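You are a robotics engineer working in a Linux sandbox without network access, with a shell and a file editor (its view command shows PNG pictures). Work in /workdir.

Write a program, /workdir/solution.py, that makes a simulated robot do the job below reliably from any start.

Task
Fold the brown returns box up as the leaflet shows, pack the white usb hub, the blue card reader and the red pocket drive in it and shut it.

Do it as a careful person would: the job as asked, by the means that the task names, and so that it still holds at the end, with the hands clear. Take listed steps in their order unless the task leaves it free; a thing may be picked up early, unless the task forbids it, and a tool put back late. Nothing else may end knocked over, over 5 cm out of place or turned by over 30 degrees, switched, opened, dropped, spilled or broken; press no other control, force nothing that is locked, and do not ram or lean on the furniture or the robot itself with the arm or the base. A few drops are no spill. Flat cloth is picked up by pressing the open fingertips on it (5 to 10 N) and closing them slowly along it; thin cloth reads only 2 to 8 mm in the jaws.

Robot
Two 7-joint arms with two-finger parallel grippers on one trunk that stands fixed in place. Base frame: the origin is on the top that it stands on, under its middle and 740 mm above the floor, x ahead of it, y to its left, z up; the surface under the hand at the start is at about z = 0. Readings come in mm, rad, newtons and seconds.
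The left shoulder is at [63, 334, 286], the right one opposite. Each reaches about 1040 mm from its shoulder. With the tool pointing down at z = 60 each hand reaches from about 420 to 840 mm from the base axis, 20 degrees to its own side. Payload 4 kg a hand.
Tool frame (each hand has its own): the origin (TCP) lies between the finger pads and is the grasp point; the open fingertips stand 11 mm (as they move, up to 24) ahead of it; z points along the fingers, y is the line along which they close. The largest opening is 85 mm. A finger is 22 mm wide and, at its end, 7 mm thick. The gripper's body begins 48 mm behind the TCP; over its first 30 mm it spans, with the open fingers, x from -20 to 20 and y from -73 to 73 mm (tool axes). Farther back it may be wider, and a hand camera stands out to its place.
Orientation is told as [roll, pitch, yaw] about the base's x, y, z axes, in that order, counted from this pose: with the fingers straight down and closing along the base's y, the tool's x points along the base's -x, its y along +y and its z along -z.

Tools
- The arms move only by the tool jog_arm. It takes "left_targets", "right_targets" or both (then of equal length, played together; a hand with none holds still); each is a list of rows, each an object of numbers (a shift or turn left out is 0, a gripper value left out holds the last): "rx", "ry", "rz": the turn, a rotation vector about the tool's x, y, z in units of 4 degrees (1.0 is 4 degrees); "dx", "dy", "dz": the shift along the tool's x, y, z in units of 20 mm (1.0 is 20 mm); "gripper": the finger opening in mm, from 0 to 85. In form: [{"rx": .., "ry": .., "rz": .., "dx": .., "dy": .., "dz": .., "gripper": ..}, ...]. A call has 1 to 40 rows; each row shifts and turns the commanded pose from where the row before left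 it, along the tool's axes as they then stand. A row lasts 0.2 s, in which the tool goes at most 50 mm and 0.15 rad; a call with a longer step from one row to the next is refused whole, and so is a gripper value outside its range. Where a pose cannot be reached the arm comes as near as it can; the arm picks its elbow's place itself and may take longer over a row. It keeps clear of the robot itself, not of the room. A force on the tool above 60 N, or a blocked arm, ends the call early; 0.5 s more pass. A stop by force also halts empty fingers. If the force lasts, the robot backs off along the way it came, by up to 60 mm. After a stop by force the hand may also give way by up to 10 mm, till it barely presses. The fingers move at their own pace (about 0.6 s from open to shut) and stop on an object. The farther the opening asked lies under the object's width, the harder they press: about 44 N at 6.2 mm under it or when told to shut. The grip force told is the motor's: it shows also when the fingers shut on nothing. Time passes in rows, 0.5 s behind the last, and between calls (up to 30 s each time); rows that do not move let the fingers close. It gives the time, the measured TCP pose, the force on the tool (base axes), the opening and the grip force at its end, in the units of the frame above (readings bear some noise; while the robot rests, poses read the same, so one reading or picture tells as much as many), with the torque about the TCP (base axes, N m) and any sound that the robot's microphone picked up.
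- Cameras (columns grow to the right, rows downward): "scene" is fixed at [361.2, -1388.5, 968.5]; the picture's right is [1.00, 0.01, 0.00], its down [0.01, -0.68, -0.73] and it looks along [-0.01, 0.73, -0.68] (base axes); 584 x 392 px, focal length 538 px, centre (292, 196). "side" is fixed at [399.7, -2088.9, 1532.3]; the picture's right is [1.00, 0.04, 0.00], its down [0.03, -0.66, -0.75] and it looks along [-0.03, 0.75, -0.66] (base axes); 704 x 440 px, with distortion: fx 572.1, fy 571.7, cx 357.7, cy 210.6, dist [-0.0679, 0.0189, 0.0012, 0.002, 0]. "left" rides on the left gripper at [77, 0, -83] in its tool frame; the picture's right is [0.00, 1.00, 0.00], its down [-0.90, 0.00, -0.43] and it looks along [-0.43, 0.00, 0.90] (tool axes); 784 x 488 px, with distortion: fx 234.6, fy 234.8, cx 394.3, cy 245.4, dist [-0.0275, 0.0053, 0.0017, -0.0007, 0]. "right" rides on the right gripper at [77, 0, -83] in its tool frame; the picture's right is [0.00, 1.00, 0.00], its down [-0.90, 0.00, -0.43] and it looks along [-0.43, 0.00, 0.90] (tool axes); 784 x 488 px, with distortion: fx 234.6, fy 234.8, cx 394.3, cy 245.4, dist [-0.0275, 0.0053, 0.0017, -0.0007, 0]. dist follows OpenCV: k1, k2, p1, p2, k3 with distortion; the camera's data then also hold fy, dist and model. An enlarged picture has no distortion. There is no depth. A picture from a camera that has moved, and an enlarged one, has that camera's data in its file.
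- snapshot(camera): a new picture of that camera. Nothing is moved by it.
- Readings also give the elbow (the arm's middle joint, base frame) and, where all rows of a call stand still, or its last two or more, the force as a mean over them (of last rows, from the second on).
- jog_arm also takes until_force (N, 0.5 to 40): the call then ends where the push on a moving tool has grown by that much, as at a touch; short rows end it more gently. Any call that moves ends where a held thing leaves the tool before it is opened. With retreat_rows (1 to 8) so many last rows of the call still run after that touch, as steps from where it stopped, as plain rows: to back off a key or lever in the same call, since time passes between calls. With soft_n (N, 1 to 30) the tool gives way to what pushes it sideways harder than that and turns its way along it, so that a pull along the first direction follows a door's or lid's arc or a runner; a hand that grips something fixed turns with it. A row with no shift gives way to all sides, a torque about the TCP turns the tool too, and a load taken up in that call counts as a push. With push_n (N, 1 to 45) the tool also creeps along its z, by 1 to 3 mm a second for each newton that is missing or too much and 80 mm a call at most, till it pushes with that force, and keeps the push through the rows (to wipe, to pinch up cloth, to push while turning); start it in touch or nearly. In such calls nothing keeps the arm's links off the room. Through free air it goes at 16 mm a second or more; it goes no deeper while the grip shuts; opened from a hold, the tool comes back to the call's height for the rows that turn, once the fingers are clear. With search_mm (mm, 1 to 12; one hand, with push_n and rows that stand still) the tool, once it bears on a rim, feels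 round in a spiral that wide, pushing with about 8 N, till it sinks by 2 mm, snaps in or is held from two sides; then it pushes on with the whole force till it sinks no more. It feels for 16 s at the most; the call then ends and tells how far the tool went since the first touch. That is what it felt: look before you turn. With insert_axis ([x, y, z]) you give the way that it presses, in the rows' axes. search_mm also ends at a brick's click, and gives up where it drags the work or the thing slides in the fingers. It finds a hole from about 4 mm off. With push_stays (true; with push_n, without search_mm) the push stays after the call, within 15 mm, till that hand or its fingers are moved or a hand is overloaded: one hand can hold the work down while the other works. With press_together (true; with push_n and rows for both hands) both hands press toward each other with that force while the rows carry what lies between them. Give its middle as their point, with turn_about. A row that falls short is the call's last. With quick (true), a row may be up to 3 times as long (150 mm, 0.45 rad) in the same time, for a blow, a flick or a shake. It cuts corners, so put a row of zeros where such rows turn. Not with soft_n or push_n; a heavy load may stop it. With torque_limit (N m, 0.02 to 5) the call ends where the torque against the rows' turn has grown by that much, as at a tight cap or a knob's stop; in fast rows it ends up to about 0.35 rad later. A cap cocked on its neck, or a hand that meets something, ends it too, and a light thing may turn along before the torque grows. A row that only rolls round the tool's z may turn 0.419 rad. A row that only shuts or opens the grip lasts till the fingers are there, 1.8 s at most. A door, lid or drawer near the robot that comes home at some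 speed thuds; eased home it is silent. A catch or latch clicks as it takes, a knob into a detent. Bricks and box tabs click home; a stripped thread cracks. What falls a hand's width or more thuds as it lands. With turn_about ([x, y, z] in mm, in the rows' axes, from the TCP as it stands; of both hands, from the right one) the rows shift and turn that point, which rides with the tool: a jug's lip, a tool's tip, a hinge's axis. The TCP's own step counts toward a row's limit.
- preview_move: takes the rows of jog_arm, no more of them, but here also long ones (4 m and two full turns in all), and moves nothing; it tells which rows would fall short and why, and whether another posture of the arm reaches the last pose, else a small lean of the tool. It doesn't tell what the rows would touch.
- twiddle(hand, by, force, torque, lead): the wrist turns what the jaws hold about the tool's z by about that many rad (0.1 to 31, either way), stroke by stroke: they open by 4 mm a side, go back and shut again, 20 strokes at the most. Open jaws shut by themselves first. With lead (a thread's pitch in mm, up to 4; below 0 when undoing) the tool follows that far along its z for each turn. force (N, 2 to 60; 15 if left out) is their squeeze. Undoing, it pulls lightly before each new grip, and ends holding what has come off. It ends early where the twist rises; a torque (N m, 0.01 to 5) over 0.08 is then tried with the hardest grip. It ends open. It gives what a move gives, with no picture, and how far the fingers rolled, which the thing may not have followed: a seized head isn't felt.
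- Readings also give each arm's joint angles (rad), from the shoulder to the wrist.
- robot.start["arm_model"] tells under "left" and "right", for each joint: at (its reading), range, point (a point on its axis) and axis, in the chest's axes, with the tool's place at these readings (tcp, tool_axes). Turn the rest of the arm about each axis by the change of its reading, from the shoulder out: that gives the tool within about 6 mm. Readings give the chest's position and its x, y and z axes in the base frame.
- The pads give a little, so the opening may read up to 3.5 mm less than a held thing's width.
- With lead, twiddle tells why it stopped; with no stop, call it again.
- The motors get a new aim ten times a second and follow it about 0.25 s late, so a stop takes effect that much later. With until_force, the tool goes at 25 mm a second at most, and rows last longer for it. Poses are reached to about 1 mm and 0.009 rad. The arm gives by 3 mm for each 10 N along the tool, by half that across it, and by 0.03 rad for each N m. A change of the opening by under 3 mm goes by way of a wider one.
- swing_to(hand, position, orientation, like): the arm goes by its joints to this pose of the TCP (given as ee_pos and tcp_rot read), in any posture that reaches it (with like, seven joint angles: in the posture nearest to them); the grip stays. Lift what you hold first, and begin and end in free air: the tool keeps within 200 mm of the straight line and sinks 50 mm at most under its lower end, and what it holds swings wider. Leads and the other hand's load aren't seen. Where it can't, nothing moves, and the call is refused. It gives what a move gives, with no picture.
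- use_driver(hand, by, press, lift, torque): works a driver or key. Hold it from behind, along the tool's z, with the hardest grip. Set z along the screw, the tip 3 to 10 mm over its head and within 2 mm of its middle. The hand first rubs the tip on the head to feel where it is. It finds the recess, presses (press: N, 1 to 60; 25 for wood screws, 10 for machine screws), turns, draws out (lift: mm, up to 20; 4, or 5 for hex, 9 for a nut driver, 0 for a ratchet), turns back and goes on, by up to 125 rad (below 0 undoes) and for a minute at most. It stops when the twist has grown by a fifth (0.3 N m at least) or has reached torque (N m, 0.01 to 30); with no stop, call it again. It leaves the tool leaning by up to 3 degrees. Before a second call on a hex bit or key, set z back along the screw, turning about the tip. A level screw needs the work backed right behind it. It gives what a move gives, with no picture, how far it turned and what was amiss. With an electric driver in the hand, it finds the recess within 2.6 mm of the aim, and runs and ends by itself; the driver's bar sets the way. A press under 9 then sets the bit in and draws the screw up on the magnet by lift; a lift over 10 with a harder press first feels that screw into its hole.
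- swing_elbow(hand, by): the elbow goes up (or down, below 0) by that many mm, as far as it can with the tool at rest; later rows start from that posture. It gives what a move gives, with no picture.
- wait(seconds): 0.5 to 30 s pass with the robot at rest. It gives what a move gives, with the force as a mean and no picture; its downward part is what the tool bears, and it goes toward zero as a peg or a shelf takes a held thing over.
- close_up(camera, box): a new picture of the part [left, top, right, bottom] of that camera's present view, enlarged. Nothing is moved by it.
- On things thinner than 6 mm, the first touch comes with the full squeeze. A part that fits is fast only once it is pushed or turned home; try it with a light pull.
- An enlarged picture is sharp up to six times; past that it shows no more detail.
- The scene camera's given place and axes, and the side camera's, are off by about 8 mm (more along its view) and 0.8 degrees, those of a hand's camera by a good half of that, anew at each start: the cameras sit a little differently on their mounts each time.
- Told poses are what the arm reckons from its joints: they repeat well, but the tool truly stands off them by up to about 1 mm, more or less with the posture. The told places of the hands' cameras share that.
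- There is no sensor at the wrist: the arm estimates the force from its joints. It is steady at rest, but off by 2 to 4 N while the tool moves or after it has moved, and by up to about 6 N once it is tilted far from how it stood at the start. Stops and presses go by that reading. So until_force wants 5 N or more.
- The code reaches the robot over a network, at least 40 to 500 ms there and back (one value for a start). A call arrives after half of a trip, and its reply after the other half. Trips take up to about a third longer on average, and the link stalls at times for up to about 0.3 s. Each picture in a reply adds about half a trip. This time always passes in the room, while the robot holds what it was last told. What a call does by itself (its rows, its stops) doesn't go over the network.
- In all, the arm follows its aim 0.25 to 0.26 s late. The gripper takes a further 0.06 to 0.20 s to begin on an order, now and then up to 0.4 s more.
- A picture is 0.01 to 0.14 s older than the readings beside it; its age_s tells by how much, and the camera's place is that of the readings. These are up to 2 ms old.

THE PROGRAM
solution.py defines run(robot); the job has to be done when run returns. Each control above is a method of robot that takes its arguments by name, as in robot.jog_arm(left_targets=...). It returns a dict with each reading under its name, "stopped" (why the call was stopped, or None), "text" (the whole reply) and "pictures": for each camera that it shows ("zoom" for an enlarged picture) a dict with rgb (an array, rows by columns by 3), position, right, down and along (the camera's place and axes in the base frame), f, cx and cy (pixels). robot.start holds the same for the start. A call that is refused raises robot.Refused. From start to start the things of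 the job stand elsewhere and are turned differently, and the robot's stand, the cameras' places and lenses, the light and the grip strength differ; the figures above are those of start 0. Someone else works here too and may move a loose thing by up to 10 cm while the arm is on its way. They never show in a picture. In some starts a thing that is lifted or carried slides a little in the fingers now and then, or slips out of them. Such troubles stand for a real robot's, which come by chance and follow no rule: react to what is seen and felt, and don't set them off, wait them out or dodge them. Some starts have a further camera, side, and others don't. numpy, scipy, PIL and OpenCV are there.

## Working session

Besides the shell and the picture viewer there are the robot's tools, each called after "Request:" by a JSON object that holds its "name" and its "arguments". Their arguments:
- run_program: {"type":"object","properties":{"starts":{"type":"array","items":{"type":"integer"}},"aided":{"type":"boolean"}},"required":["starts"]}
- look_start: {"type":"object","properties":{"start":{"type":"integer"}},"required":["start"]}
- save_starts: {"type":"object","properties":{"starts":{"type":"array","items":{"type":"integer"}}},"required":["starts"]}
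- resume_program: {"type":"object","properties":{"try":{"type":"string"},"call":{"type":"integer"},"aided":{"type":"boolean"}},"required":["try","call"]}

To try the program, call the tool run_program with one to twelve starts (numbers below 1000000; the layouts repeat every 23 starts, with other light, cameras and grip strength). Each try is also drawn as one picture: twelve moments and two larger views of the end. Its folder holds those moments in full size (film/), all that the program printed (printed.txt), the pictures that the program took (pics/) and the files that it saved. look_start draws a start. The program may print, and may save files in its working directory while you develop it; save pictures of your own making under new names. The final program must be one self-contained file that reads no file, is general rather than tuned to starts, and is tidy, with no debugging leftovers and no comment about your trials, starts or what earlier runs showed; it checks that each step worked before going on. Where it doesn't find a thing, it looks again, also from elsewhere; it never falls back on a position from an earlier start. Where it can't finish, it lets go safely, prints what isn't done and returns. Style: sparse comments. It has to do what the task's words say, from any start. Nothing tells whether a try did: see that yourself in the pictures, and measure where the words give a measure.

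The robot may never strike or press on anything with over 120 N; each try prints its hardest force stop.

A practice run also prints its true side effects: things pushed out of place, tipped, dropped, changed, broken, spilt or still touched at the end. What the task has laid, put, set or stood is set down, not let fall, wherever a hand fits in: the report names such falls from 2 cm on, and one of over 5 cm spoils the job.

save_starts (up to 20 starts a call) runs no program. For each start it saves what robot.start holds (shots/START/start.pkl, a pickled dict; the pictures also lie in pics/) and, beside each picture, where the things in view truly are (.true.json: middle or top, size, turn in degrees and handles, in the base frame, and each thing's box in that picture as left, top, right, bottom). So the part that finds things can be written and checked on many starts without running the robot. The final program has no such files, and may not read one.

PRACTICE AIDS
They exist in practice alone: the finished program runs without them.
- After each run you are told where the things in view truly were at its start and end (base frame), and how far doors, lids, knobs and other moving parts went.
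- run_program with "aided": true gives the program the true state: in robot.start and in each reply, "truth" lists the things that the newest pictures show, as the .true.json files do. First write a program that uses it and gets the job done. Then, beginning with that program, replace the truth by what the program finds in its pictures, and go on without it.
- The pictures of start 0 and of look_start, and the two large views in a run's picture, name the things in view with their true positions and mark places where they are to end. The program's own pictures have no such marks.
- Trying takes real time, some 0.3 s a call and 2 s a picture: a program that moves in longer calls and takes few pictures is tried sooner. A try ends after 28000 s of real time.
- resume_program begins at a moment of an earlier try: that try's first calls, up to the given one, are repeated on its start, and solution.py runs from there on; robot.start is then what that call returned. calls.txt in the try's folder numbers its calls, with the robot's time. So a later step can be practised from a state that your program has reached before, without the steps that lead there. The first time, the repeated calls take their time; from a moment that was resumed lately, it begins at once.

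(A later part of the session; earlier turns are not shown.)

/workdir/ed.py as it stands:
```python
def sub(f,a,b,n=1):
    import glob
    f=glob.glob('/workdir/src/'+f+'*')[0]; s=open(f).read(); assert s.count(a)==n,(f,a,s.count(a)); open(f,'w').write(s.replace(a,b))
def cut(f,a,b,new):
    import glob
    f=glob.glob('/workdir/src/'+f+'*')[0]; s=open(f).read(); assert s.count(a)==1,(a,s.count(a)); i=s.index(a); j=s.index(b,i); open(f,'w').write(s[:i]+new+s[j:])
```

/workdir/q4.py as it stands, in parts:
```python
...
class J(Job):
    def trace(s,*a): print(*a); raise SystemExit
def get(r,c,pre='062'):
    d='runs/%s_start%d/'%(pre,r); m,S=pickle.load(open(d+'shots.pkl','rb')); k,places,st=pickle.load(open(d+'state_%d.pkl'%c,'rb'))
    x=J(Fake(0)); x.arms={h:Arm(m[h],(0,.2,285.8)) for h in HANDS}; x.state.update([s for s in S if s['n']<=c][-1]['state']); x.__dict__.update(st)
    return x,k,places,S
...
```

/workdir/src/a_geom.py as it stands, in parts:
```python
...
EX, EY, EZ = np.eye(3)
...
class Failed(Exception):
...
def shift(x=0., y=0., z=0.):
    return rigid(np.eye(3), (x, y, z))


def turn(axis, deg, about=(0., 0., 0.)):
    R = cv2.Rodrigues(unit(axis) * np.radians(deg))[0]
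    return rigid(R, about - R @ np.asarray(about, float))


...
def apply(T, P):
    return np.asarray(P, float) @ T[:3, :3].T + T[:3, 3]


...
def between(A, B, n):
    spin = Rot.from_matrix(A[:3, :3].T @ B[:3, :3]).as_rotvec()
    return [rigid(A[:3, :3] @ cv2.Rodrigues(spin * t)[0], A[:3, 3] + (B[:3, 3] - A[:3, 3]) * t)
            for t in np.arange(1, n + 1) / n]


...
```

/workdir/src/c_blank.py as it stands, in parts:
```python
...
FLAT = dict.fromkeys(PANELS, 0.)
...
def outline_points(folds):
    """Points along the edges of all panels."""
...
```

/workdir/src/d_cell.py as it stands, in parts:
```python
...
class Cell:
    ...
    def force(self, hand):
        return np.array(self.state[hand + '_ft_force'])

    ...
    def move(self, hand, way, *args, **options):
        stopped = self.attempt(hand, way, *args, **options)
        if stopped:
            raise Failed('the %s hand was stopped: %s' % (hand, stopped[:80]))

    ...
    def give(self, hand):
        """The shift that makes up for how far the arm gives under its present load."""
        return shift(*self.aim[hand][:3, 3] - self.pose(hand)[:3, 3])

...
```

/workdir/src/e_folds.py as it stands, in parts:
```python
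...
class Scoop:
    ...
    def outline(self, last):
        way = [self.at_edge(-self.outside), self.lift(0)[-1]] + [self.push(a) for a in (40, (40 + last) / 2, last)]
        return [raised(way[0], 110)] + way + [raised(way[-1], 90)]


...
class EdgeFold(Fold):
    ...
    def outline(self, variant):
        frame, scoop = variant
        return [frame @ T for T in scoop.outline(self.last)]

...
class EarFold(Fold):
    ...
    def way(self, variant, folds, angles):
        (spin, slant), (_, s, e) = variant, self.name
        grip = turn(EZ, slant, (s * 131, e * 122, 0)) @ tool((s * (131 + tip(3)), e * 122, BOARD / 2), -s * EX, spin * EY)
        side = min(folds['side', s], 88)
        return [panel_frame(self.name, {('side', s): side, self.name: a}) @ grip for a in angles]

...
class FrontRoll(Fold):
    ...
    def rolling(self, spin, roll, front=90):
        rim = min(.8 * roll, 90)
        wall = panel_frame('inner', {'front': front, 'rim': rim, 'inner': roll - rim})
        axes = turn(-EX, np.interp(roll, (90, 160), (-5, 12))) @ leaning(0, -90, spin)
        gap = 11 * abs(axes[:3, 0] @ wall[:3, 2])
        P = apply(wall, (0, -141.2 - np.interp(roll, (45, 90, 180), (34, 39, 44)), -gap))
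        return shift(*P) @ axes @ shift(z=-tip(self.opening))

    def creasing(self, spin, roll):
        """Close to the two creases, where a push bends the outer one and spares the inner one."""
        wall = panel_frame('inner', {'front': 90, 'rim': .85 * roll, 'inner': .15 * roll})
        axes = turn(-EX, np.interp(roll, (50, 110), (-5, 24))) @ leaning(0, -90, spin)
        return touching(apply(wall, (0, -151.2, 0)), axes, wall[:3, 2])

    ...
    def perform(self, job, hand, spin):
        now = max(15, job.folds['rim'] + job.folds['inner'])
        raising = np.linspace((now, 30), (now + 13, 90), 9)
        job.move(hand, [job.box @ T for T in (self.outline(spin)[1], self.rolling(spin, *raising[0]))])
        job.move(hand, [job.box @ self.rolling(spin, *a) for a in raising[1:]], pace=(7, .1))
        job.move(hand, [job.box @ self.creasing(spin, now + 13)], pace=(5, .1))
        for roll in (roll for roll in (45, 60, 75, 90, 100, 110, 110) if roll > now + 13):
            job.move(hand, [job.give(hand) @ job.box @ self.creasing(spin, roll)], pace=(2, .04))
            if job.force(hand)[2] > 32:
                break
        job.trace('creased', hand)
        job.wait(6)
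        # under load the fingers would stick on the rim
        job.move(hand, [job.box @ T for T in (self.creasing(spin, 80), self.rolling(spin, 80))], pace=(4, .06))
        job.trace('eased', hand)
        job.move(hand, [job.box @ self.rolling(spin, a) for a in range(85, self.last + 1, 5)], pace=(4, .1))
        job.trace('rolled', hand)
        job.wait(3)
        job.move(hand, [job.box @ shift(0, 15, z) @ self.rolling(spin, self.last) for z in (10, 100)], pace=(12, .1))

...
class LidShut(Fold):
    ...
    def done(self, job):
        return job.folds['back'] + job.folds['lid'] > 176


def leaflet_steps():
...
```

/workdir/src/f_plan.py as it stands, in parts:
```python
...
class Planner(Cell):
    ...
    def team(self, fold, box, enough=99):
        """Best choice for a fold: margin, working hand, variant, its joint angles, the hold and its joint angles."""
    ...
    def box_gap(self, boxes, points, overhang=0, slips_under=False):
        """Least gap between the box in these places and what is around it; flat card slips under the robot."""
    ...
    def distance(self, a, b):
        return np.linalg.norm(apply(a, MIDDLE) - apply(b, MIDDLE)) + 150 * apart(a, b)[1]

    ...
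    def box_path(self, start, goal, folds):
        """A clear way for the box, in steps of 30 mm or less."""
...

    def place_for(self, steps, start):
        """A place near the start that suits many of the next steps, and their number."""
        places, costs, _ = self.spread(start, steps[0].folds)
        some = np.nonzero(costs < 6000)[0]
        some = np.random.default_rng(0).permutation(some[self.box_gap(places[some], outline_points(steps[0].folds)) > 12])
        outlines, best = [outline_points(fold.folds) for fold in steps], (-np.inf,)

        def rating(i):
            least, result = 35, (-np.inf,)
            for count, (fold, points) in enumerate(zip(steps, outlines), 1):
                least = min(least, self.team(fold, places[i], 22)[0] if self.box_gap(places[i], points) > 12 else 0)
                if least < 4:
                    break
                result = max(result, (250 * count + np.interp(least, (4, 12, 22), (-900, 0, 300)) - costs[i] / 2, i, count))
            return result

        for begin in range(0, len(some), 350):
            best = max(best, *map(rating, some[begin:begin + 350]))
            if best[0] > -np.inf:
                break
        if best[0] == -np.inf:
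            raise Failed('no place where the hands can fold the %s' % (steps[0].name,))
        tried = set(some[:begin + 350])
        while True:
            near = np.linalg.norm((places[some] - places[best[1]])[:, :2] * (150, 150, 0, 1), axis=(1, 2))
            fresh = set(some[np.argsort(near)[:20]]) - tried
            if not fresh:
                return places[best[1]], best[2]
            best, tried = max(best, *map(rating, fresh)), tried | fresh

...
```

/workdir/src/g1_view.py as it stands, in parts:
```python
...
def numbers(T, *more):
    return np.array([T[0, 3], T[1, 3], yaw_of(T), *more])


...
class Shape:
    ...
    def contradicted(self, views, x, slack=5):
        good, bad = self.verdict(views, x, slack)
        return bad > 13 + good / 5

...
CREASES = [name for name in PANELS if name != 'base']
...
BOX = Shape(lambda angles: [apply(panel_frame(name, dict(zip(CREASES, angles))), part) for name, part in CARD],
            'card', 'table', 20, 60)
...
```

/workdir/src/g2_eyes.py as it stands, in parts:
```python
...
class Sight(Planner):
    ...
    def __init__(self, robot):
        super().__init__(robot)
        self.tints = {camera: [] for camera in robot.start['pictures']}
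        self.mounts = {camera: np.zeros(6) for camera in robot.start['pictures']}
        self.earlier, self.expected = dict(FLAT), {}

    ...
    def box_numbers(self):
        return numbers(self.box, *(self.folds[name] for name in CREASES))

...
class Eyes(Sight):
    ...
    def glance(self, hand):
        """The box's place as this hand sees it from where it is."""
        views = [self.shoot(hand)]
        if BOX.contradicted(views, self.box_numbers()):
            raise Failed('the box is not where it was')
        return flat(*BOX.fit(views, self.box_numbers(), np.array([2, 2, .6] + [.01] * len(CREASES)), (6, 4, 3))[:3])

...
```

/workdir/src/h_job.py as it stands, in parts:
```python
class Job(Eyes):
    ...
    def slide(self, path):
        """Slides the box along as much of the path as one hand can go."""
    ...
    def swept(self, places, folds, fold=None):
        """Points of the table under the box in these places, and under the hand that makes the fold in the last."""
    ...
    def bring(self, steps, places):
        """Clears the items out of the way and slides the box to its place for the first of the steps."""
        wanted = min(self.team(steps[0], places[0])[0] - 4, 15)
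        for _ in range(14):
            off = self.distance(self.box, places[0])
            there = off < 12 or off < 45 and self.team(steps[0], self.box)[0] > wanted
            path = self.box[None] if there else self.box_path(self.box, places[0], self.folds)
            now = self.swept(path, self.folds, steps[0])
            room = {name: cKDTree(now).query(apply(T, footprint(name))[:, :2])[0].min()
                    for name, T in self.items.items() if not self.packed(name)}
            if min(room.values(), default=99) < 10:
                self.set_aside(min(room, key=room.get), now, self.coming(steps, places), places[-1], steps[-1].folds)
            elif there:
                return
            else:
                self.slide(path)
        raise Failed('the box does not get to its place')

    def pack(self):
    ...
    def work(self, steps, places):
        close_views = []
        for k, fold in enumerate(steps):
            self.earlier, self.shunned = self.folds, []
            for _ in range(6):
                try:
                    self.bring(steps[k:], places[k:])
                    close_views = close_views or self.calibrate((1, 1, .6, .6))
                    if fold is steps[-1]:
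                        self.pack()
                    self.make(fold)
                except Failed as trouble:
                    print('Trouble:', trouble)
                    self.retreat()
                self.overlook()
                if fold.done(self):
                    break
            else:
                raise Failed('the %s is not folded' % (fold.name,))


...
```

```bash
cd /workdir && W=150 ./lg 067_start244 150 900 | head -120
```

```text
#152 drift 7.3 mm 0.8 deg over 112 mm 1 deg slide [-0.5 0.4 0.2 2. -0.1 0.7 -1.6]
#154 look err[1.2 -0.5 -0.1] (200, 0) | true (400 579 113.0) 
#154 slide left 4 4 33.2
#156 glance l err[1.2 -1.1 -0.1] held err[1.2 -0.5 -0.1] (130, 0)
#161 drift 5.6 mm 0.7 deg over 111 mm 1 deg slide [-0.5 0.4 0.2 2. -0.1 0.7 -1.6]
#163 look err[2.1 -0.5 -0.9] (199, 0) | true (399 579 114.0) 
Trouble: the box does not get to its place
#165 look err[1.9 -0.6 -0.9] (200, 0) | true (399 579 114.0) 
#165 == step 0 side+ place (395 583 134.6)
#165 slide left 4 4 33.2
#167 glance l err[1.6 -1.1 -0.8] held err[1.9 -0.6 -0.9] (132, 0)
#172 drift 5.8 mm 1.1 deg over 111 mm 1 deg slide [-0.5 0.4 0.2 2. -0.1 0.7 -1.6]
#174 look err[2.1 -0.6 -0.7] (199, 0) | true (399 579 114.0) 
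#174 slide left 4 4 33.2
#176 glance l err[2.0 -1.0 -0.7] held err[2.1 -0.6 -0.7] (134, 0)
#181 drift 5.9 mm 0.8 deg over 112 mm 1 deg slide [-0.5 0.4 0.2 2. -0.1 0.7 -1.6]
#183 look err[1.9 -0.8 -0.6] (202, 0) | true (399 579 114.0) 
#183 slide left 4 4 33.2
#185 glance l err[1.7 -1.1 -0.6] held err[1.9 -0.8 -0.6] (131, 0)
#190 drift 5.0 mm 0.8 deg over 112 mm 1 deg slide [-0.5 0.4 0.2 2. -0.1 0.7 -1.6]
#192 look err[1.4 -0.2 -0.2] (201, 0) | true (400 578 114.0) 
#192 slide left 4 4 33.2
#194 glance l err[1.8 -0.2 -0.2] held err[1.4 -0.2 -0.2] (133, 0)
#199 ! stopped in row 3 (left hand): the held thing left the tool; the commanded pose is now the 
#202 look err[1.5 -0.4 -0.1] (199, 0) | true (400 578 114.0) 
#202 slide left 4 4 33.2
#204 glance l err[1.3 -0.6 -0.1] held err[1.5 -0.4 -0.1] (130, 0)
#209 drift 5.5 mm 1.2 deg over 111 mm 1 deg slide [-0.5 0.4 0.2 2. -0.1 0.7 -1.6]
#211 look err[1.1 -0.1 -0.9] (198, 0) | true (400 578 115.0) 
#211 slide left 4 4 33.2
#213 glance l err[1.1 -0.6 -0.9] held err[1.1 -0.1 -0.9] (134, 0)
#218 drift 5.3 mm 1.2 deg over 112 mm 1 deg slide [-0.5 0.4 0.2 2. -0.1 0.7 -1.6]
#220 look err[1.2 -0.1 -0.8] (199, 0) | true (400 578 115.0) 
#220 slide left 4 4 33.2
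#222 glance l err[1.4 -0.5 -0.8] held err[1.2 -0.1 -0.8] (132, 0)
#227 drift 5.6 mm 0.9 deg over 112 mm 1 deg slide [-0.5 0.4 0.2 2. -0.1 0.7 -1.6]
#229 look err[1.6 -0.0 -0.7] (199, 0) | true (400 578 115.0) 
#229 slide left 4 4 33.2
#231 glance l err[1.3 -0.8 -0.7] held err[1.6 -0.0 -0.7] (134, 0)
#236 drift 5.9 mm 1.0 deg over 112 mm 1 deg slide [-0.5 0.4 0.2 2. -0.1 0.7 -1.6]
#238 look err[1.6 -0.2 -0.6] (200, 0) | true (400 578 115.0) 
#238 slide left 4 4 33.2
#240 glance l err[1.6 -0.5 -0.6] held err[1.6 -0.2 -0.6] (134, 0)
#245 drift 5.9 mm 1.1 deg over 111 mm 1 deg slide [-0.5 0.4 0.2 2. -0.1 0.7 -1.6]
#247 look err[1.7 -0.2 -0.4] (199, 0) | true (400 578 115.0) 
#247 slide left 4 4 33.2
#249 glance l err[1.6 -0.8 -0.4] held err[1.7 -0.2 -0.4] (132, 0)
#254 drift 5.7 mm 0.6 deg over 112 mm 1 deg slide [-0.5 0.4 0.2 2. -0.1 0.7 -1.6]
#256 look err[1.5 -0.2 -0.3] (196, 0) | true (400 578 115.0) 
#256 slide left 4 4 33.2
#258 glance l err[1.1 -0.7 -0.3] held err[1.5 -0.2 -0.3] (133, 0)
#263 drift 5.7 mm 1.0 deg over 112 mm 1 deg slide [-0.5 0.4 0.2 2. -0.1 0.7 -1.6]
#265 look err[1.7 -0.4 -0.2] (202, 0) | true (400 578 115.0) 
#265 slide left 4 4 33.2
#267 glance l err[2.3 -1.3 -0.3] held err[1.7 -0.4 -0.2] (119, 1)
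#272 drift 7.0 mm 1.2 deg over 111 mm 1 deg slide [-0.5 0.4 0.2 2. -0.1 0.7 -2.4]
#274 look err[1.6 -0.5 -0.8] (200, 0) | true (399 578 116.0) 
#274 slide left 4 4 33.2
#276 glance l err[1.7 -0.9 -0.8] held err[1.6 -0.5 -0.8] (132, 0)
#281 drift 5.7 mm 0.6 deg over 112 mm 1 deg slide [-0.5 0.4 0.2 2. -0.1 0.7 -1.6]
#283 look err[1.7 -0.5 -0.7] (201, 0) | true (399 578 116.0) 
#283 slide left 4 4 33.2
#285 glance l err[2.1 -1.0 -0.7] held err[1.7 -0.5 -0.7] (133, 0)
#290 drift 5.3 mm 1.3 deg over 112 mm 1 deg slide [-0.5 0.4 0.2 2. -0.1 0.7 -1.6]
#292 look err[1.9 -0.6 -0.7] (200, 0) | true (399 578 116.0) 
Trouble: the box does not get to its place
#294 look err[1.7 -0.7 -0.7] (199, 0) | true (399 578 116.0) 
#294 == step 0 side+ place (395 583 134.6)
#294 slide left 4 4 33.2
#296 glance l err[2.3 -1.1 -0.6] held err[1.7 -0.7 -0.7] (131, 0)
#301 drift 5.5 mm 1.1 deg over 112 mm 1 deg slide [-0.5 0.4 0.2 2. -0.1 0.7 -1.6]
#303 look err[1.8 -0.7 -0.5] (200, 0) | true (399 578 116.0) 
#303 slide left 4 4 33.2
#305 glance l err[2.1 -0.7 -0.5] held err[1.8 -0.7 -0.5] (132, 0)
#310 drift 5.2 mm 1.1 deg over 112 mm 1 deg slide [-0.5 0.4 0.2 2. -0.1 0.7 -1.6]
#312 look err[2.1 -0.6 -0.4] (199, 0) | true (399 578 116.0) 
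#312 slide left 4 4 33.2
#314 glance l err[2.3 -0.9 -0.4] held err[2.1 -0.6 -0.4] (135, 0)
#319 ! stopped in row 3 (left hand): the held thing left the tool; the commanded pose is now the 
#322 look err[2.2 -0.6 -0.3] (197, 0) | true (399 578 116.0) 
#322 slide left 4 4 33.2
#324 glance l err[1.9 -1.0 -0.3] held err[2.2 -0.6 -0.3] (131, 0)
#329 drift 5.7 mm 1.1 deg over 112 mm 1 deg slide [-0.5 0.4 0.2 2. -0.1 0.7 -1.6]
#331 look err[1.3 -0.9 -0.1] (199, 0) | true (400 578 116.0) 
#331 slide left 3 3 33.2
#333 glance l err[0.8 -1.0 -0.1] held err[1.3 -0.9 -0.1] (133, 0)
#338 drift 5.9 mm 1.0 deg over 112 mm 1 deg slide [-0.5 0.4 0.2 2. -0.1 0.7 -1.6]
#340 look err[2.0 -0.7 -0.9] (202, 0) | true (399 578 117.0) 
#340 slide left 3 3 33.2
#342 glance l err[2.1 -1.2 -0.8] held err[2.0 -0.7 -0.9] (134, 0)
#347 drift 5.4 mm 1.0 deg over 111 mm 1 deg slide [-0.5 0.4 0.2 2. -0.1 0.7 -1.6]
#349 look err[1.8 -0.8 -0.8] (200, 0) | true (399 578 117.0) 
#349 slide left 3 3 33.2
#351 glance l err[1.7 -1.4 -0.8] held err[1.8 -0.8 -0.8] (134, 0)
#356 drift 6.4 mm 0.8 deg over 112 mm 1 deg slide [-0.5 0.4 0.2 2. -0.1 0.7 -1.6]
#358 look err[2.1 -1.0 -0.7] (199, 0) | true (399 578 117.0) 
#358 slide left 3 3 33.2
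#360 glance l err[1.8 -1.0 -0.6] held err[2.1 -1.0 -0.7] (133, 0)
#365 drift 5.5 mm 1.2 deg over 112 mm 1 deg slide [-0.5 0.4 0.2 2. -0.1 0.7 -1.6]
#367 look err[1.9 0.4 -0.4] (197, 0) | true (399 577 117.0) 
#367 slide left 3 3 33.2
#369 glance l err[1.6 -0.5 -0.4] held err[1.9 0.4 -0.4] (133, 0)
#374 drift 5.5 mm 0.8 deg over 111 mm 1 deg slide [-0.5 0.4 0.1 2. -0.1 0.7 -1.6]
#376 look err[2.0 0.3 -0.3] (199, 0) | true (399 577 117.0) 
#376 slide left 3 3 33.2
#378 glance l err[1.8 -0.5 -0.2] held err[2.0 0.3 -0.3] (135, 0)
#383 drift 5.2 mm 0.6 deg over 111 mm 1 deg slide [-0.5 0.4 0.1 2. -0.1 0.7 -1.6]
#385 look err[2.3 -0.1 -0.1] (201, 0) | true (399 577 117.0) 
#385 slide left 3 3 33.2
#387 glance l err[2.1 -0.3 -0.1] held err[2.3 -0.1 -0.1] (136, 0)
#392 drift 6.1 mm 1.1 deg over 112 mm 1 deg slide [-0.5 0.4 0.1 2. -0.1 0.7 -1.6]
#394 look err[2.2 0.2 0.0] (197, 0) | true (399 577 117.0) 
#394 slide left 3 3 33.2
#396 glance l err[2.2 -0.4 0.0] held err[2.2 0.2 0.0] (136, 0)
#401 drift 5.4 mm 1.0 deg over 112 mm 1 deg slide [-0.5 0.4 0.1 2. -0.1 0.7 -1.6]
#403 look err[2.1 0.1 -0.9] (199, 0) | true (399 577 118.0) 
#403 slide left 3 3 33.2
#405 glance l err[1.9 -0.3 -0.8] held err[2.1 0.1 -0.9] (135, 0)
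#410 drift 5.5 mm 0.4 deg over 112 mm 1 deg slide [-0.5 0.4 0.1 2. -0.1 0.7 -1.6]
#412 look err[2.0 0.0 -0.8] (200, 0) | true (399 577 118.0) 
```

```bash
cd /workdir && W=170 ./lg 067_start246 | grep -n -A40 '== step 6' | head -70
```

```text
101:#273 == step 6 front place (371 -180 44.8)
102-#273 team 30.5 right 2 [ 0. 22.4 29.2] [-0. -5. -8.7]
103-#278 glance l err[-0.2 1.3 -0.5] held err[1.0 -0.6 -0.5] (82, 0)
104-#279 glance r err[-1.2 -0.2 -0.5] held err[1.0 -0.6 -0.5] (39, 0)
105-#284 glance r err[-1.2 -0.7 -0.5] held err[2.0 -1.6 -0.5] (38, 0)
106-#289 edge 10.5 7.2 r tip [ 2. -203.5 0.2] F [-1. -9.8 2.1] op 40.0 
107-#292 up r tip [ -0.1 -72.2 90.5] F [ 1.1 -4.3 -0.5] op 40.0 
108-#295 drift 17.8 mm 1.5 deg over 96 mm 0 deg leave [1.3 0.6 0.3 2. 0.4 0.1 2.4]
109-#298 look err[1.2 0.2 -0.5] (189, 0) front 43/44 rim 10/8 inner 5/1 | true (370 -179 45.0) front=44 rim=8
110-#298 == step 7 rim place (371 -180 44.8)
111-#298 team 35.0 right 0 [ 0. 200. 26.9] [ 0. 0. -10.]
112-#303 glance l err[0.2 0.1 -0.4] held err[1.2 0.2 -0.5] (115, 1)
113-#304 glance r err[1.3 -1.2 -0.5] held err[1.2 0.2 -0.5] (74, 1)
114-#309 glance r err[1.4 -1.3 -0.5] held err[1.2 0.2 -0.5] (74, 1)
115-#319 creased r tip [ -2.2 -75.2 53.7] F [-0. -7.6 2.5] op 0.0 
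116-#321 eased r tip [ 1.8 -49.3 72.4] F [ -2.3 -16.1 6.7] op 0.0 
117-#322 rolled r tip [ 4.6 -38.8 39.2] F [-4.2 24.3 45.8] op 0.0 
118-#325 drift 12.8 mm 0.1 deg over 100 mm 1 deg leave [ 1.1 0.5 -0.1 1.9 0.1 0.7 1.2]
119-#333 look err[-0.6 -0.7 -0.5] (237, 44) front 75/80 rim 38/32 inner 2/2 side- 86/41 side+ 83/43 | true (377 -182 46.0) side+=43 ear+-=92 front=80 rim=32 side-=41 ear--=92
120-#333 == step 7 rim place (371 -180 44.8)
121-#333 team 35.0 right 0 [ 0. 200. 26.9] [ 0. 0. -10.]
122-#337 glance NO l held err[-0.6 -0.7 -0.5] (77, 49)
123-Trouble: the box is not where it was
124-#345 look err[-0.6 1.8 -0.5] (242, 44) front 73/80 rim 41/32 side- 85/41 side+ 83/43 | true (377 -182 46.0) 
125-#345 == step 7 rim place (371 -180 44.8)
126-#345 team 35.0 right 0 [ 0. 200. 26.9] [ 0. 0. -10.]
127-#349 glance NO l held err[-0.6 1.8 -0.5] (78, 39)
128-Trouble: the box is not where it was
129-#357 look err[-0.6 2.1 -0.5] (242, 45) front 72/80 rim 41/32 side- 84/41 side+ 82/43 | true (377 -182 46.0) 
130-#357 == step 7 rim place (371 -180 44.8)
131-#357 team 35.0 right 0 [ 0. 200. 26.9] [ 0. 0. -10.]
132-#361 glance NO l held err[-0.6 2.1 -0.5] (78, 36)
133-Trouble: the box is not where it was
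134-#369 look err[-0.9 2.0 -0.5] (238, 42) front 72/80 rim 42/32 side- 84/41 side+ 82/43 | true (377 -182 46.0) 
135-#369 == step 7 rim place (371 -180 44.8)
136-#369 team 35.0 right 0 [ 0. 200. 26.9] [ 0. 0. -10.]
137-#373 glance NO l held err[-0.9 2.0 -0.5] (78, 38)
138-Trouble: the box is not where it was
139-#381 look err[-0.9 2.0 -0.6] (243, 44) front 72/80 rim 42/32 side- 83/41 side+ 81/43 | true (377 -182 46.0) 
140-#381 == step 7 rim place (371 -180 44.8)
141-#381 team 35.0 right 0 [ 0. 200. 26.9] [ 0. 0. -10.]
```

```bash
cd /workdir && W=150 ./lg 067_start244 0 155 | head -70; echo ...; W=150 ./lg 067_start244 640 760 | head -50; ls runs/067_start244 runs/067_start244/film
```

```text
#6 calibrate: box err[0.4 0.3 0.2] wall (array([ 1., -0.]), 609.5218065047575) leaflet err[0.6 0.6 -0.7]
#20 calibrated 6 err[-0.9 -0.0 -0.2] [0. 0. 0. 0. 0. 0.] [-1.4 1. -4.3 -0.1 0.1 0.1] [-2.9 -2.3 7.3 -0.4 -0.2 0. ] [0. 0. 0. 0. 0. 0.]
#20 hunt ['white usb hub']
#30 hunted err[-1.2 0.7 -0.5]
#30 surveyed table (291 199 89.6) [647.7 348.2] wall (array([ 1., -0.]), 648.4314866186942) leaflet err[0.9 -1.1 -0.5] err[-2.3 0.4 0.0] err[-2.5 -0.7
#30 plan (395 583 134.6) (251 422 -0.4)
#30 == step 0 side+ place (395 583 134.6)
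#30 slide right 11 33 1.7
#33 glance r err[0.1 0.1 -0.3] held err[-0.9 -0.0 -0.2] (72, 0)
#38 drift 7.3 mm 0.3 deg over 113 mm 0 deg slide [ 1.3 0.9 -0.1 1. 0.1 1.2 -0.4]
#41 look err[0.7 -0.1 -0.6] (174, 0) | true (211 351 11.0) 
#41 slide right 4 26 19.8
#44 glance r err[0.2 -1.5 -0.4] held err[0.7 -0.1 -0.6] (102, 0)
#49 drift 8.8 mm 0.2 deg over 110 mm 0 deg slide [ 1.3 0.9 0. 1. -0. 1.2 -1.1]
#52 look err[0.9 -0.2 -0.5] (181, 0) | true (188 389 10.0) 
#52 slide left 11 23 9.3
#54 glance l err[-1.0 -2.9 -0.9] held err[0.9 -0.2 -0.5] (116, 1)
#59 drift 5.7 mm 0.9 deg over 111 mm 1 deg slide [-1.1 0.3 0.5 2.3 -0.2 0.6 -2.6]
#61 look err[-0.3 -0.7 -0.1] (179, 0) | true (202 441 23.0) 
#61 slide left 10 21 14.2
#63 glance l err[-2.1 -0.7 0.0] held err[-0.3 -0.7 -0.1] (145, 2)
#68 ! stopped in row 3 (left hand): the held thing left the tool; the commanded pose is now the 
#71 look err[-0.2 -0.6 -0.2] (192, 0) | true (224 464 34.0) 
#71 slide left 9 19 9.5
#73 glance l err[-2.3 -1.2 -0.2] held err[-0.2 -0.6 -0.2] (142, 2)
#78 ! stopped in row 3 (left hand): the held thing left the tool; the commanded pose is now the 
#81 look err[0.1 -0.3 -0.2] (198, 0) | true (262 469 47.0) 
#81 slide left 18 18 16.6
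#83 glance l err[0.1 0.9 -0.5] held err[0.1 -0.3 -0.2] (89, 0)
#89 drift 9.3 mm 1.1 deg over 111 mm 1 deg slide [-0.4 0.8 0.5 1.5 -0.4 1. -2.2]
#91 look err[2.2 -0.4 -0.1] (157, 0) | true (368 583 95.0) 
#91 slide left 8 8 32.9
#93 glance l err[1.1 -1.7 -0.3] held err[2.2 -0.4 -0.1] (120, 3)
#98 drift 7.5 mm 0.9 deg over 112 mm 1 deg slide [-0.4 0.4 0.4 2. -0.2 0.7 -2.2]
#100 look err[2.2 -0.8 -0.0] (197, 0) | true (395 577 106.0) 
#100 slide left 5 5 33.2
#102 glance l err[1.7 -1.8 -0.2] held err[2.2 -0.8 -0.0] (119, 2)
#107 drift 8.2 mm 1.4 deg over 112 mm 1 deg slide [-0.5 0.4 0.3 2. -0.2 0.7 -2.3]
#109 look err[1.4 0.3 -0.2] (197, 1) | true (398 576 110.0) 
#109 slide left 5 5 33.2
#111 glance l err[1.2 -0.0 -0.2] held err[1.4 0.3 -0.2] (132, 0)
#116 drift 6.5 mm 0.8 deg over 111 mm 1 deg slide [-0.5 0.4 0.2 2. -0.2 0.7 -1.6]
#118 look err[1.8 -0.0 0.1] (196, 0) | true (400 579 112.0) 
#118 slide left 4 4 33.2
#120 glance l err[1.4 -0.3 0.1] held err[1.8 -0.0 0.1] (130, 0)
#125 drift 5.0 mm 1.2 deg over 112 mm 1 deg slide [-0.5 0.4 0.2 2. -0.2 0.7 -1.6]
#127 look err[1.4 -0.2 -0.6] (199, 0) | true (400 579 113.0) 
#127 slide left 4 4 33.2
#129 glance l err[1.3 -0.6 -0.6] held err[1.4 -0.2 -0.6] (129, 0)
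#134 drift 5.8 mm 0.6 deg over 112 mm 1 deg slide [-0.5 0.4 0.2 2. -0.1 0.7 -1.6]
#136 look err[1.9 -0.0 -0.4] (199, 0) | true (400 579 113.0) 
#136 slide left 4 4 33.2
#138 glance l err[1.0 -0.8 -0.4] held err[1.9 -0.0 -0.4] (128, 0)
#143 drift 5.8 mm 0.7 deg over 112 mm 1 deg slide [-0.5 0.4 0.2 2. -0.1 0.7 -1.6]
#145 look err[1.3 -0.4 -0.2] (202, 0) | true (400 579 113.0) 
#145 slide left 4 4 33.2
#147 glance l err[1.3 -0.8 -0.2] held err[1.3 -0.4 -0.2] (132, 0)
#152 drift 7.3 mm 0.8 deg over 112 mm 1 deg slide [-0.5 0.4 0.2 2. -0.1 0.7 -1.6]
#154 look err[1.2 -0.5 -0.1] (200, 0) | true (400 579 113.0) 
#154 slide left 4 4 33.2
...
#640 drift 4.9 mm 0.5 deg over 112 mm 1 deg slide [-0.5 0.4 0.1 2. -0.1 0.7 -1.6]
#642 look err[1.7 -0.8 -0.6] (200, 0) | true (398 578 120.0) 
#642 slide left 3 3 33.2
#644 glance l err[1.7 -1.2 -0.6] held err[1.7 -0.8 -0.6] (134, 0)
#649 drift 5.1 mm 0.3 deg over 112 mm 1 deg slide [-0.5 0.4 0.1 2. -0.1 0.7 -1.6]
#651 look err[2.3 0.2 -0.5] (197, 0) | true (398 577 120.0) 
#651 slide left 3 3 33.2
#653 glance l err[2.4 0.0 -0.5] held err[2.3 0.2 -0.5] (135, 0)
#658 drift 5.4 mm 0.6 deg over 111 mm 1 deg slide [-0.6 0.4 0.1 2. -0.1 0.7 -1.7]
#660 look err[2.1 0.2 -0.5] (198, 0) | true (398 577 120.0) 
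#660 slide left 3 3 33.2
#662 glance l err[2.0 -0.3 -0.4] held err[2.1 0.2 -0.5] (135, 0)
#669 look err[1.5 0.3 -0.3] (198, 0) | true (399 577 120.0) 
#669 slide left 3 3 33.2
#671 glance l err[1.4 0.1 -0.3] held err[1.5 0.3 -0.3] (134, 0)
#676 drift 5.9 mm 0.9 deg over 112 mm 1 deg slide [-0.5 0.4 0.1 2. -0.1 0.7 -1.6]
#678 look err[1.4 -0.0 -0.2] (198, 0) | true (399 577 120.0) 
Trouble: the box does not get to its place
#680 look err[1.3 0.8 -0.2] (198, 0) | true (399 577 120.0) 
#680 == step 0 side+ place (395 583 134.6)
#680 slide left 3 3 33.2
#682 glance l err[1.2 -0.2 -0.2] held err[1.3 0.8 -0.2] (134, 0)
#687 drift 5.1 mm 0.4 deg over 111 mm 1 deg slide [-0.6 0.4 0.1 2. -0.1 0.7 -1.6]
#689 look err[1.3 0.4 -0.2] (199, 0) | true (399 577 120.0) 
#689 slide left 3 3 33.2
#691 glance l err[1.4 0.0 -0.1] held err[1.3 0.4 -0.2] (134, 0)
#696 drift 4.4 mm 0.7 deg over 112 mm 1 deg slide [-0.5 0.4 0.1 2. -0.1 0.7 -1.6]
#698 look err[0.9 0.3 -0.1] (200, 0) | true (399 577 120.0) 
#698 slide left 3 3 33.2
#700 glance l err[1.1 -0.2 -0.1] held err[0.9 0.3 -0.1] (135, 0)
#705 drift 6.6 mm 0.9 deg over 111 mm 1 deg slide [-0.6 0.4 0.1 2. -0.1 0.7 -1.6]
#707 look err[1.3 -0.6 -0.1] (202, 0) | true (399 578 120.0) 
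#707 slide left 3 3 33.2
#709 glance l err[1.4 -1.3 -0.1] held err[1.3 -0.6 -0.1] (134, 0)
#714 drift 4.8 mm 0.6 deg over 111 mm 1 deg slide [-0.6 0.4 0.1 2. -0.1 0.7 -1.6]
#716 look err[1.5 -0.4 0.0] (198, 0) | true (399 578 120.0) 
#716 slide left 3 3 33.2
#718 glance l err[1.7 -1.1 -0.0] held err[1.5 -0.4 0.0] (133, 0)
#723 drift 5.3 mm 0.8 deg over 111 mm 1 deg slide [-0.5 0.4 0.1 2. -0.1 0.7 -1.6]
#725 look err[1.8 -0.7 0.0] (201, 0) | true (399 578 120.0) 
#725 slide left 3 3 33.2
#727 glance l err[1.7 -1.1 0.1] held err[1.8 -0.7 0.0] (134, 0)
#732 drift 5.7 mm 1.2 deg over 111 mm 1 deg slide [-0.6 0.4 0.1 2. -0.1 0.7 -1.6]
#734 look err[1.5 0.2 -0.8] (201, 0) | true (399 577 121.0) 
#734 calibrate: box err[1.5 0.2 -0.8] wall (array([ 1., -0.]), 648.4314866186942) leaflet err[-0.1 -0.1 -0.5]
#751 calibrated 8 err[-0.1 0.8 0.0] [0. 0. 0. 0. 0. 0.] [-2.1 2.3 -3.5 0.1 0.4 -0.5] [ 0.8 -3.5 6.2 -0.5 -0.3 -0.9] [0. 0. 0. 0. 0. 0.]
#751 team 35.0 left 2 [-34.6 37.9 27.7] [ 3.5 -6.1 -7.1]
#756 glance r err[1.1 0.2 -0.1] held err[-0.1 0.8 0.0] (134, 0)
#757 glance l err[1.9 0.3 -0.1] held err[-0.1 0.8 0.0] (106, 0)
runs/067_start244:
calls.txt
film
film.png
pics
printed.txt
shots.pkl
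solution.py
state_1025.pkl
state_1055.pkl
state_1079.pkl
state_1104.pkl
state_165.pkl
state_294.pkl
state_30.pkl
state_424.pkl
state_552.pkl
state_680.pkl
state_778.pkl
state_816.pkl
state_838.pkl
state_860.pkl
state_882.pkl
state_904.pkl
state_929.pkl
state_959.pkl
state_986.pkl

runs/067_start244/film:
00_0s.png
01_76s.png
02_184s.png
03_300s.png
04_483s.png
05_747s.png
06_1206s.png
07_1491s.png
08_1836s.png
09_2268s.png
10_2797s.png
11_3298s.png
```

```bash
cd /workdir && sed -n 150,166p runs/067_start244/calls.txt | cut -c1-420; for r in runs/067_start*; do echo $r $(grep -c 'slide' $r/printed.txt); done; for s in 242 243 245 247 248; do echo $s; W=110 ./lg 067_start$s | grep -E 'slide (left|right)|look|== step|plan' | awk '/== step 1/{exit} {print}' | head -24; done
```

```text
150 490.2 s jog_arm
151 492.9 s jog_arm
152 494.6 s jog_arm
153 497.7 s swing_to
154 498.1 s snapshot
155 506.8 s swing_to
156 507.3 s snapshot
157 509.6 s jog_arm
158 511.7 s jog_arm
159 514.2 s jog_arm
160 517.0 s jog_arm
161 518.7 s jog_arm
162 521.8 s swing_to
163 522.2 s snapshot
164 525.8 s swing_to
165 526.2 s snapshot
166 533.7 s swing_to
runs/067_start242 5
runs/067_start243 5
runs/067_start244 148
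runs/067_start245 3
runs/067_start246 7
runs/067_start247 4
runs/067_start248 4
runs/067_start249 5
runs/067_start250 6
runs/067_start251 7
runs/067_start252 3
runs/067_start257 10
242
#21 plan (465 -464 52.4) (368 -326 -172.6)
#21 == step 0 side+ place (465 -464 52.4)
#66 slide right 18 18 13.5
#77 look err[0.1 1.6 0.0] (201, 0) | true (419 -415 50.0) 
#77 slide right 4 4 33.1
#86 look err[-0.5 2.1 0.3] (197, 0) | true (454 -459 51.0) 
#133 look err[1.2 1.7 0.5] (192, 0) side+ 84/85 ear+- -7/-8 ear++ -7/-8 | true (450 -460 50.0) side+=85 ear+-=
243
#19 plan (447 -512 45.3) (309 -316 -157.2)
#19 == step 0 side+ place (447 -512 45.3)
#50 slide right 11 11 26.2
#61 look err[0.3 2.3 -0.1] (191, 0) | true (421 -473 58.0) 
#61 slide right 6 6 32.8
#70 look err[0.7 1.6 0.5] (198, 0) | true (444 -496 52.0) 
#116 look err[1.3 1.1 0.4] (209, 0) side+ 86/87 ear+- -13/-13 ear++ -12/-13 | true (442 -497 51.0) ear+-=-13 s
245
#22 plan (463 -466 51.7) (367 -326 -173.3)
#22 == step 0 side+ place (463 -466 51.7)
#52 slide right 12 12 25.9
#63 look err[0.4 -2.3 -0.7] (194, 0) | true (426 -446 60.0) 
#63 slide right 5 5 33.1
#73 look err[0.1 -2.7 -0.2] (198, 0) | true (455 -453 59.0) 
#120 look err[0.9 -2.5 0.1] (210, 1) side+ 86/87 ear+- -12/-13 ear++ -12/-13 | true (450 -456 58.0) ear+-=-13 
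247
#20 plan (469 -432 59.9) (345 -315 -165.1)
#20 == step 0 side+ place (469 -432 59.9)
#30 look err[-0.6 -2.4 -0.2] (146, 1) | true (281 -450 29.0) 
#30 == step 0 side+ place (469 -432 59.9)
#77 slide right 13 13 26.2
#87 look err[0.3 -3.2 0.2] (197, 0) | true (460 -435 50.0) 
#132 look err[0.9 -3.2 -0.2] (207, 0) side+ 86/87 ear+- -13/-13 ear++ -12/-13 | true (457 -435 50.0) ear+-=-13
248
#20 plan (456 -499 44.4) (365 -325 -173.1)
#20 == step 0 side+ place (456 -499 44.4)
#65 slide right 11 11 26.8
#75 look err[1.0 0.8 -0.8] (199, 0) | true (405 -478 42.0) 
#75 slide right 4 4 32.9
#84 look err[0.9 0.1 -0.4] (200, 0) | true (440 -492 43.0) 
#131 look err[-0.2 0.4 -0.4] (210, 0) side+ 86/87 ear+- -13/-13 ear++ -12/-13 | true (439 -491 42.0) ear++=-13
```

View /workdir/runs/067_start244/film/05_747s.png

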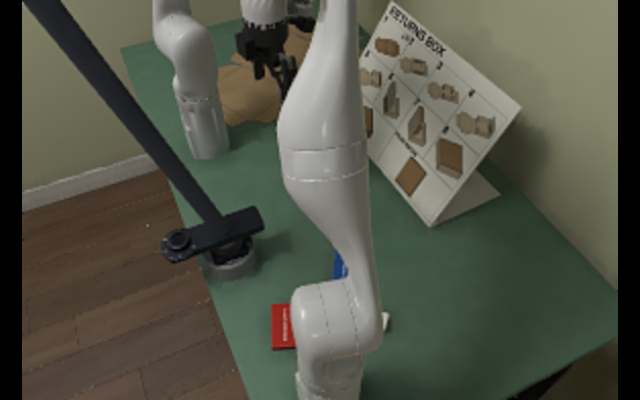

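```bash
cd /workdir && cat > /tmp/e.py <<'E'
import sys; sys.path.insert(0,'/workdir')
from ed import *
cut('e_',"        raising = np.linspace((now, 30), (now + 13, 90), 9)","        job.trace('creased'","""        first = max(now + 13, 55)
        raising = [*np.linspace((now, 30), (now + 13, 90), 9), (first, 90)]
        job.move(hand, [job.box @ T for T in (self.outline(spin)[1], self.rolling(spin, *raising[0]))])
        job.move(hand, [job.box @ self.rolling(spin, *a) for a in raising[1:]], pace=(7, .1))
        job.move(hand, [job.box @ self.creasing(spin, first)], pace=(5, .1))
        job.trace('begun', hand)
        for roll in (roll for roll in (65, 78, 90, 100, 110, 110) if roll > first):
            job.move(hand, [job.give(hand) @ job.box @ self.creasing(spin, roll)], pace=(2, .04))
            if job.force(hand)[2] > 32:
                break
""")
sub('e_',"        job.trace('creased', hand)\n","        job.trace('creased', hand)\n        if first < 90 and job.force(hand)[2] < 6:\n            raise Failed('the rim does not bend')\n")
sub('e_',"job.folds['lid'] > 176","job.folds['lid'] > 168")
sub('g2',"        if BOX.contradicted(views, self.box_numbers()):","        if BOX.contradicted(views, self.box_numbers(), self.leeway):")
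sub('g2',"len(CREASES)), (6, 4, 3))[:3])","len(CREASES)), (10, 6, 4, 3))[:3])")
sub('g2',"self.earlier, self.expected = dict(FLAT), {}","self.earlier, self.expected, self.leeway = dict(FLAT), {}, 10")
sub('h_',"            for _ in range(6):\n                try:\n                    self.bring","            for attempt in range(6):\n                self.leeway = 10 + 3 * attempt\n                try:\n                    self.bring")
sub('f_',"    def place_for(self, steps, start):",'''    def with_detour(self, path):
        """Flat card turns under the fingers only while it is also drawn along."""
        points, direct = outline_points(self.folds), [path[0]] + between(path[0], path[:6][-1], 8)
        detours = [np.array([shift(*apply(turn(EZ, bearing), (60 - 15 * abs(i - 4)) * EX)) @ T for i, T in enumerate(direct)])
                   for bearing in range(0, 360, 30)]
        return np.concatenate([max(detours, key=lambda way: self.box_gap(way[1:-1], points, 90, True).min()), path[6:]])

    def place_for(self, steps, start):''')
cut('h_',"        wanted = min(self.team(steps[0], places[0])[0] - 4, 15)","            now = self.swept(path","""        wanted, stuck = min(self.team(steps[0], places[0])[0] - 4, 15), False
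        for _ in range(14):
            before, off = self.box, self.distance(self.box, places[0])
            there = off < 12 or off < (90 if stuck else 45) and self.team(steps[0], self.box)[0] > wanted
            path = self.box[None] if there else self.box_path(self.box, places[0], self.folds)
            if stuck and not there:
                path = self.with_detour(path)
""")
sub('h_',"                self.slide(path)\n","                self.slide(path)\n                stuck = self.distance(before, self.box) < 20\n")
E
python3 /tmp/e.py && sed -n '/def bring/,/does not get/p' src/h_job.py && cat q4.py && for r in runs/067_start*; do W=140 ./lg $(basename $r) | grep -E 'creased' ; done
```

```text
    def bring(self, steps, places):
        """Clears the items out of the way and slides the box to its place for the first of the steps."""
        wanted, stuck = min(self.team(steps[0], places[0])[0] - 4, 15), False
        for _ in range(14):
            before, off = self.box, self.distance(self.box, places[0])
            there = off < 12 or off < (90 if stuck else 45) and self.team(steps[0], self.box)[0] > wanted
            path = self.box[None] if there else self.box_path(self.box, places[0], self.folds)
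            if stuck and not there:
                path = self.with_detour(path)
            now = self.swept(path, self.folds, steps[0])
            room = {name: cKDTree(now).query(apply(T, footprint(name))[:, :2])[0].min()
                    for name, T in self.items.items() if not self.packed(name)}
            if min(room.values(), default=99) < 10:
                self.set_aside(min(room, key=room.get), now, self.coming(steps, places), places[-1], steps[-1].folds)
            elif there:
                return
            else:
                self.slide(path)
                stuck = self.distance(before, self.box) < 20
        raise Failed('the box does not get to its place')
from p3 import *
class J(Job):
    def trace(s,*a): print(*a); raise SystemExit
def get(r,c,pre='062'):
    d='runs/%s_start%d/'%(pre,r); m,S=pickle.load(open(d+'shots.pkl','rb')); k,places,st=pickle.load(open(d+'state_%d.pkl'%c,'rb'))
    x=J(Fake(0)); x.arms={h:Arm(m[h],(0,.2,285.8)) for h in HANDS}; x.state.update([s for s in S if s['n']<=c][-1]['state']); x.__dict__.update(st)
    return x,k,places,S
if __name__=='__main__':
    x,k,places,S=get(232,31)
    for n,T in x.items.items(): print(n,numbers(T),x.truth[n]['centre'],x.truth[n]['yaw'])
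    n='white usb hub'; print(np.round(x.grip_margins(n,x.items[n],x.box,x.folds)))
    print(inv(x.items[n])@x.items['blue card reader'])
    x,k,places,S=get(240,59)
    for n,T in x.items.items(): print(n,numbers(T),x.truth[n]['centre'],x.truth[n]['yaw'])
    n='white usb hub'; print(x.stand_gap(apply(x.items[n],footprint(n))).reshape(5,3), x.arms['right'].base)
    print([s['file'] if 'file' in s else s['n'] for s in S][-5:])
#291 creased r tip [ 0.4 -75. 55.7] F [-2.9 -1.6 26. ] op 0.0 
#304 creased r tip [ 0.8 -75.1 57.3] F [-0.1 -1.4 23.1] op 0.0 
#949 creased l tip [ 0.2 -75. 56.9] F [ 0.2 2.4 16.6] op 0.0 
#296 creased r tip [ 0.2 -75. 57.9] F [ 1.5 0.7 28.8] op 0.0 
#319 creased r tip [ -2.2 -75.2 53.7] F [-0. -7.6 2.5] op 0.0 
#304 creased r tip [ 0.1 -75. 57.8] F [-1.2 2.3 26.3] op 0.0 
#292 creased r tip [ 0.5 -74.5 57.5] F [-0.2 0.5 26.6] op 0.0 
#311 creased r tip [ 0.4 -74.6 56.8] F [-3.7 1.3 22.5] op 0.0 
#318 creased r tip [ 0.5 -75. 56. ] F [-0.4 -1.1 12. ] op 0.0 
#337 creased r tip [ 1.1 -74.1 56.8] F [ 4.8 -0. 26.1] op 0.0 
#370 creased r tip [ 0.4 -74.5 62.2] F [-5.3 0. 43.7] op 0.0 
```

```bash
cd /workdir && python3 - <<'E'
from ed import *
sub('e_',"if first < 90 and job.force","if job.force")
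E
./m eyes && python3 - <<'E'
import os; os.chdir('/workdir')
from q4 import *
x,k,places,S=get(244,165,'067')
p=x.box_path(x.box,places[0],x.folds); print([numbers(T).round() for T in p])
d=x.with_detour(p); print([numbers(T).round() for T in d], x.box_gap(d,outline_points(x.folds),90,True).round())
print(x.distance(x.box,places[0]), x.team(leaflet_steps()[0],x.box)[0])
E
cp -r src bak/src_068
```

```text
[array([401., 578., 113.]), array([400., 581., 120.]), array([397., 582., 127.]), array([395., 583., 135.])]
[array([401., 578., 113.]), array([400., 594., 116.]), array([399., 610., 118.]), array([399., 625., 121.]), array([398., 641., 124.]), array([397., 626., 127.]), array([396., 612., 129.]), array([395., 598., 132.]), array([395., 583., 135.])] [21. 30. 40. 41. 44. 46. 47. 37. 26.]
71.51613617605841 35.0
```

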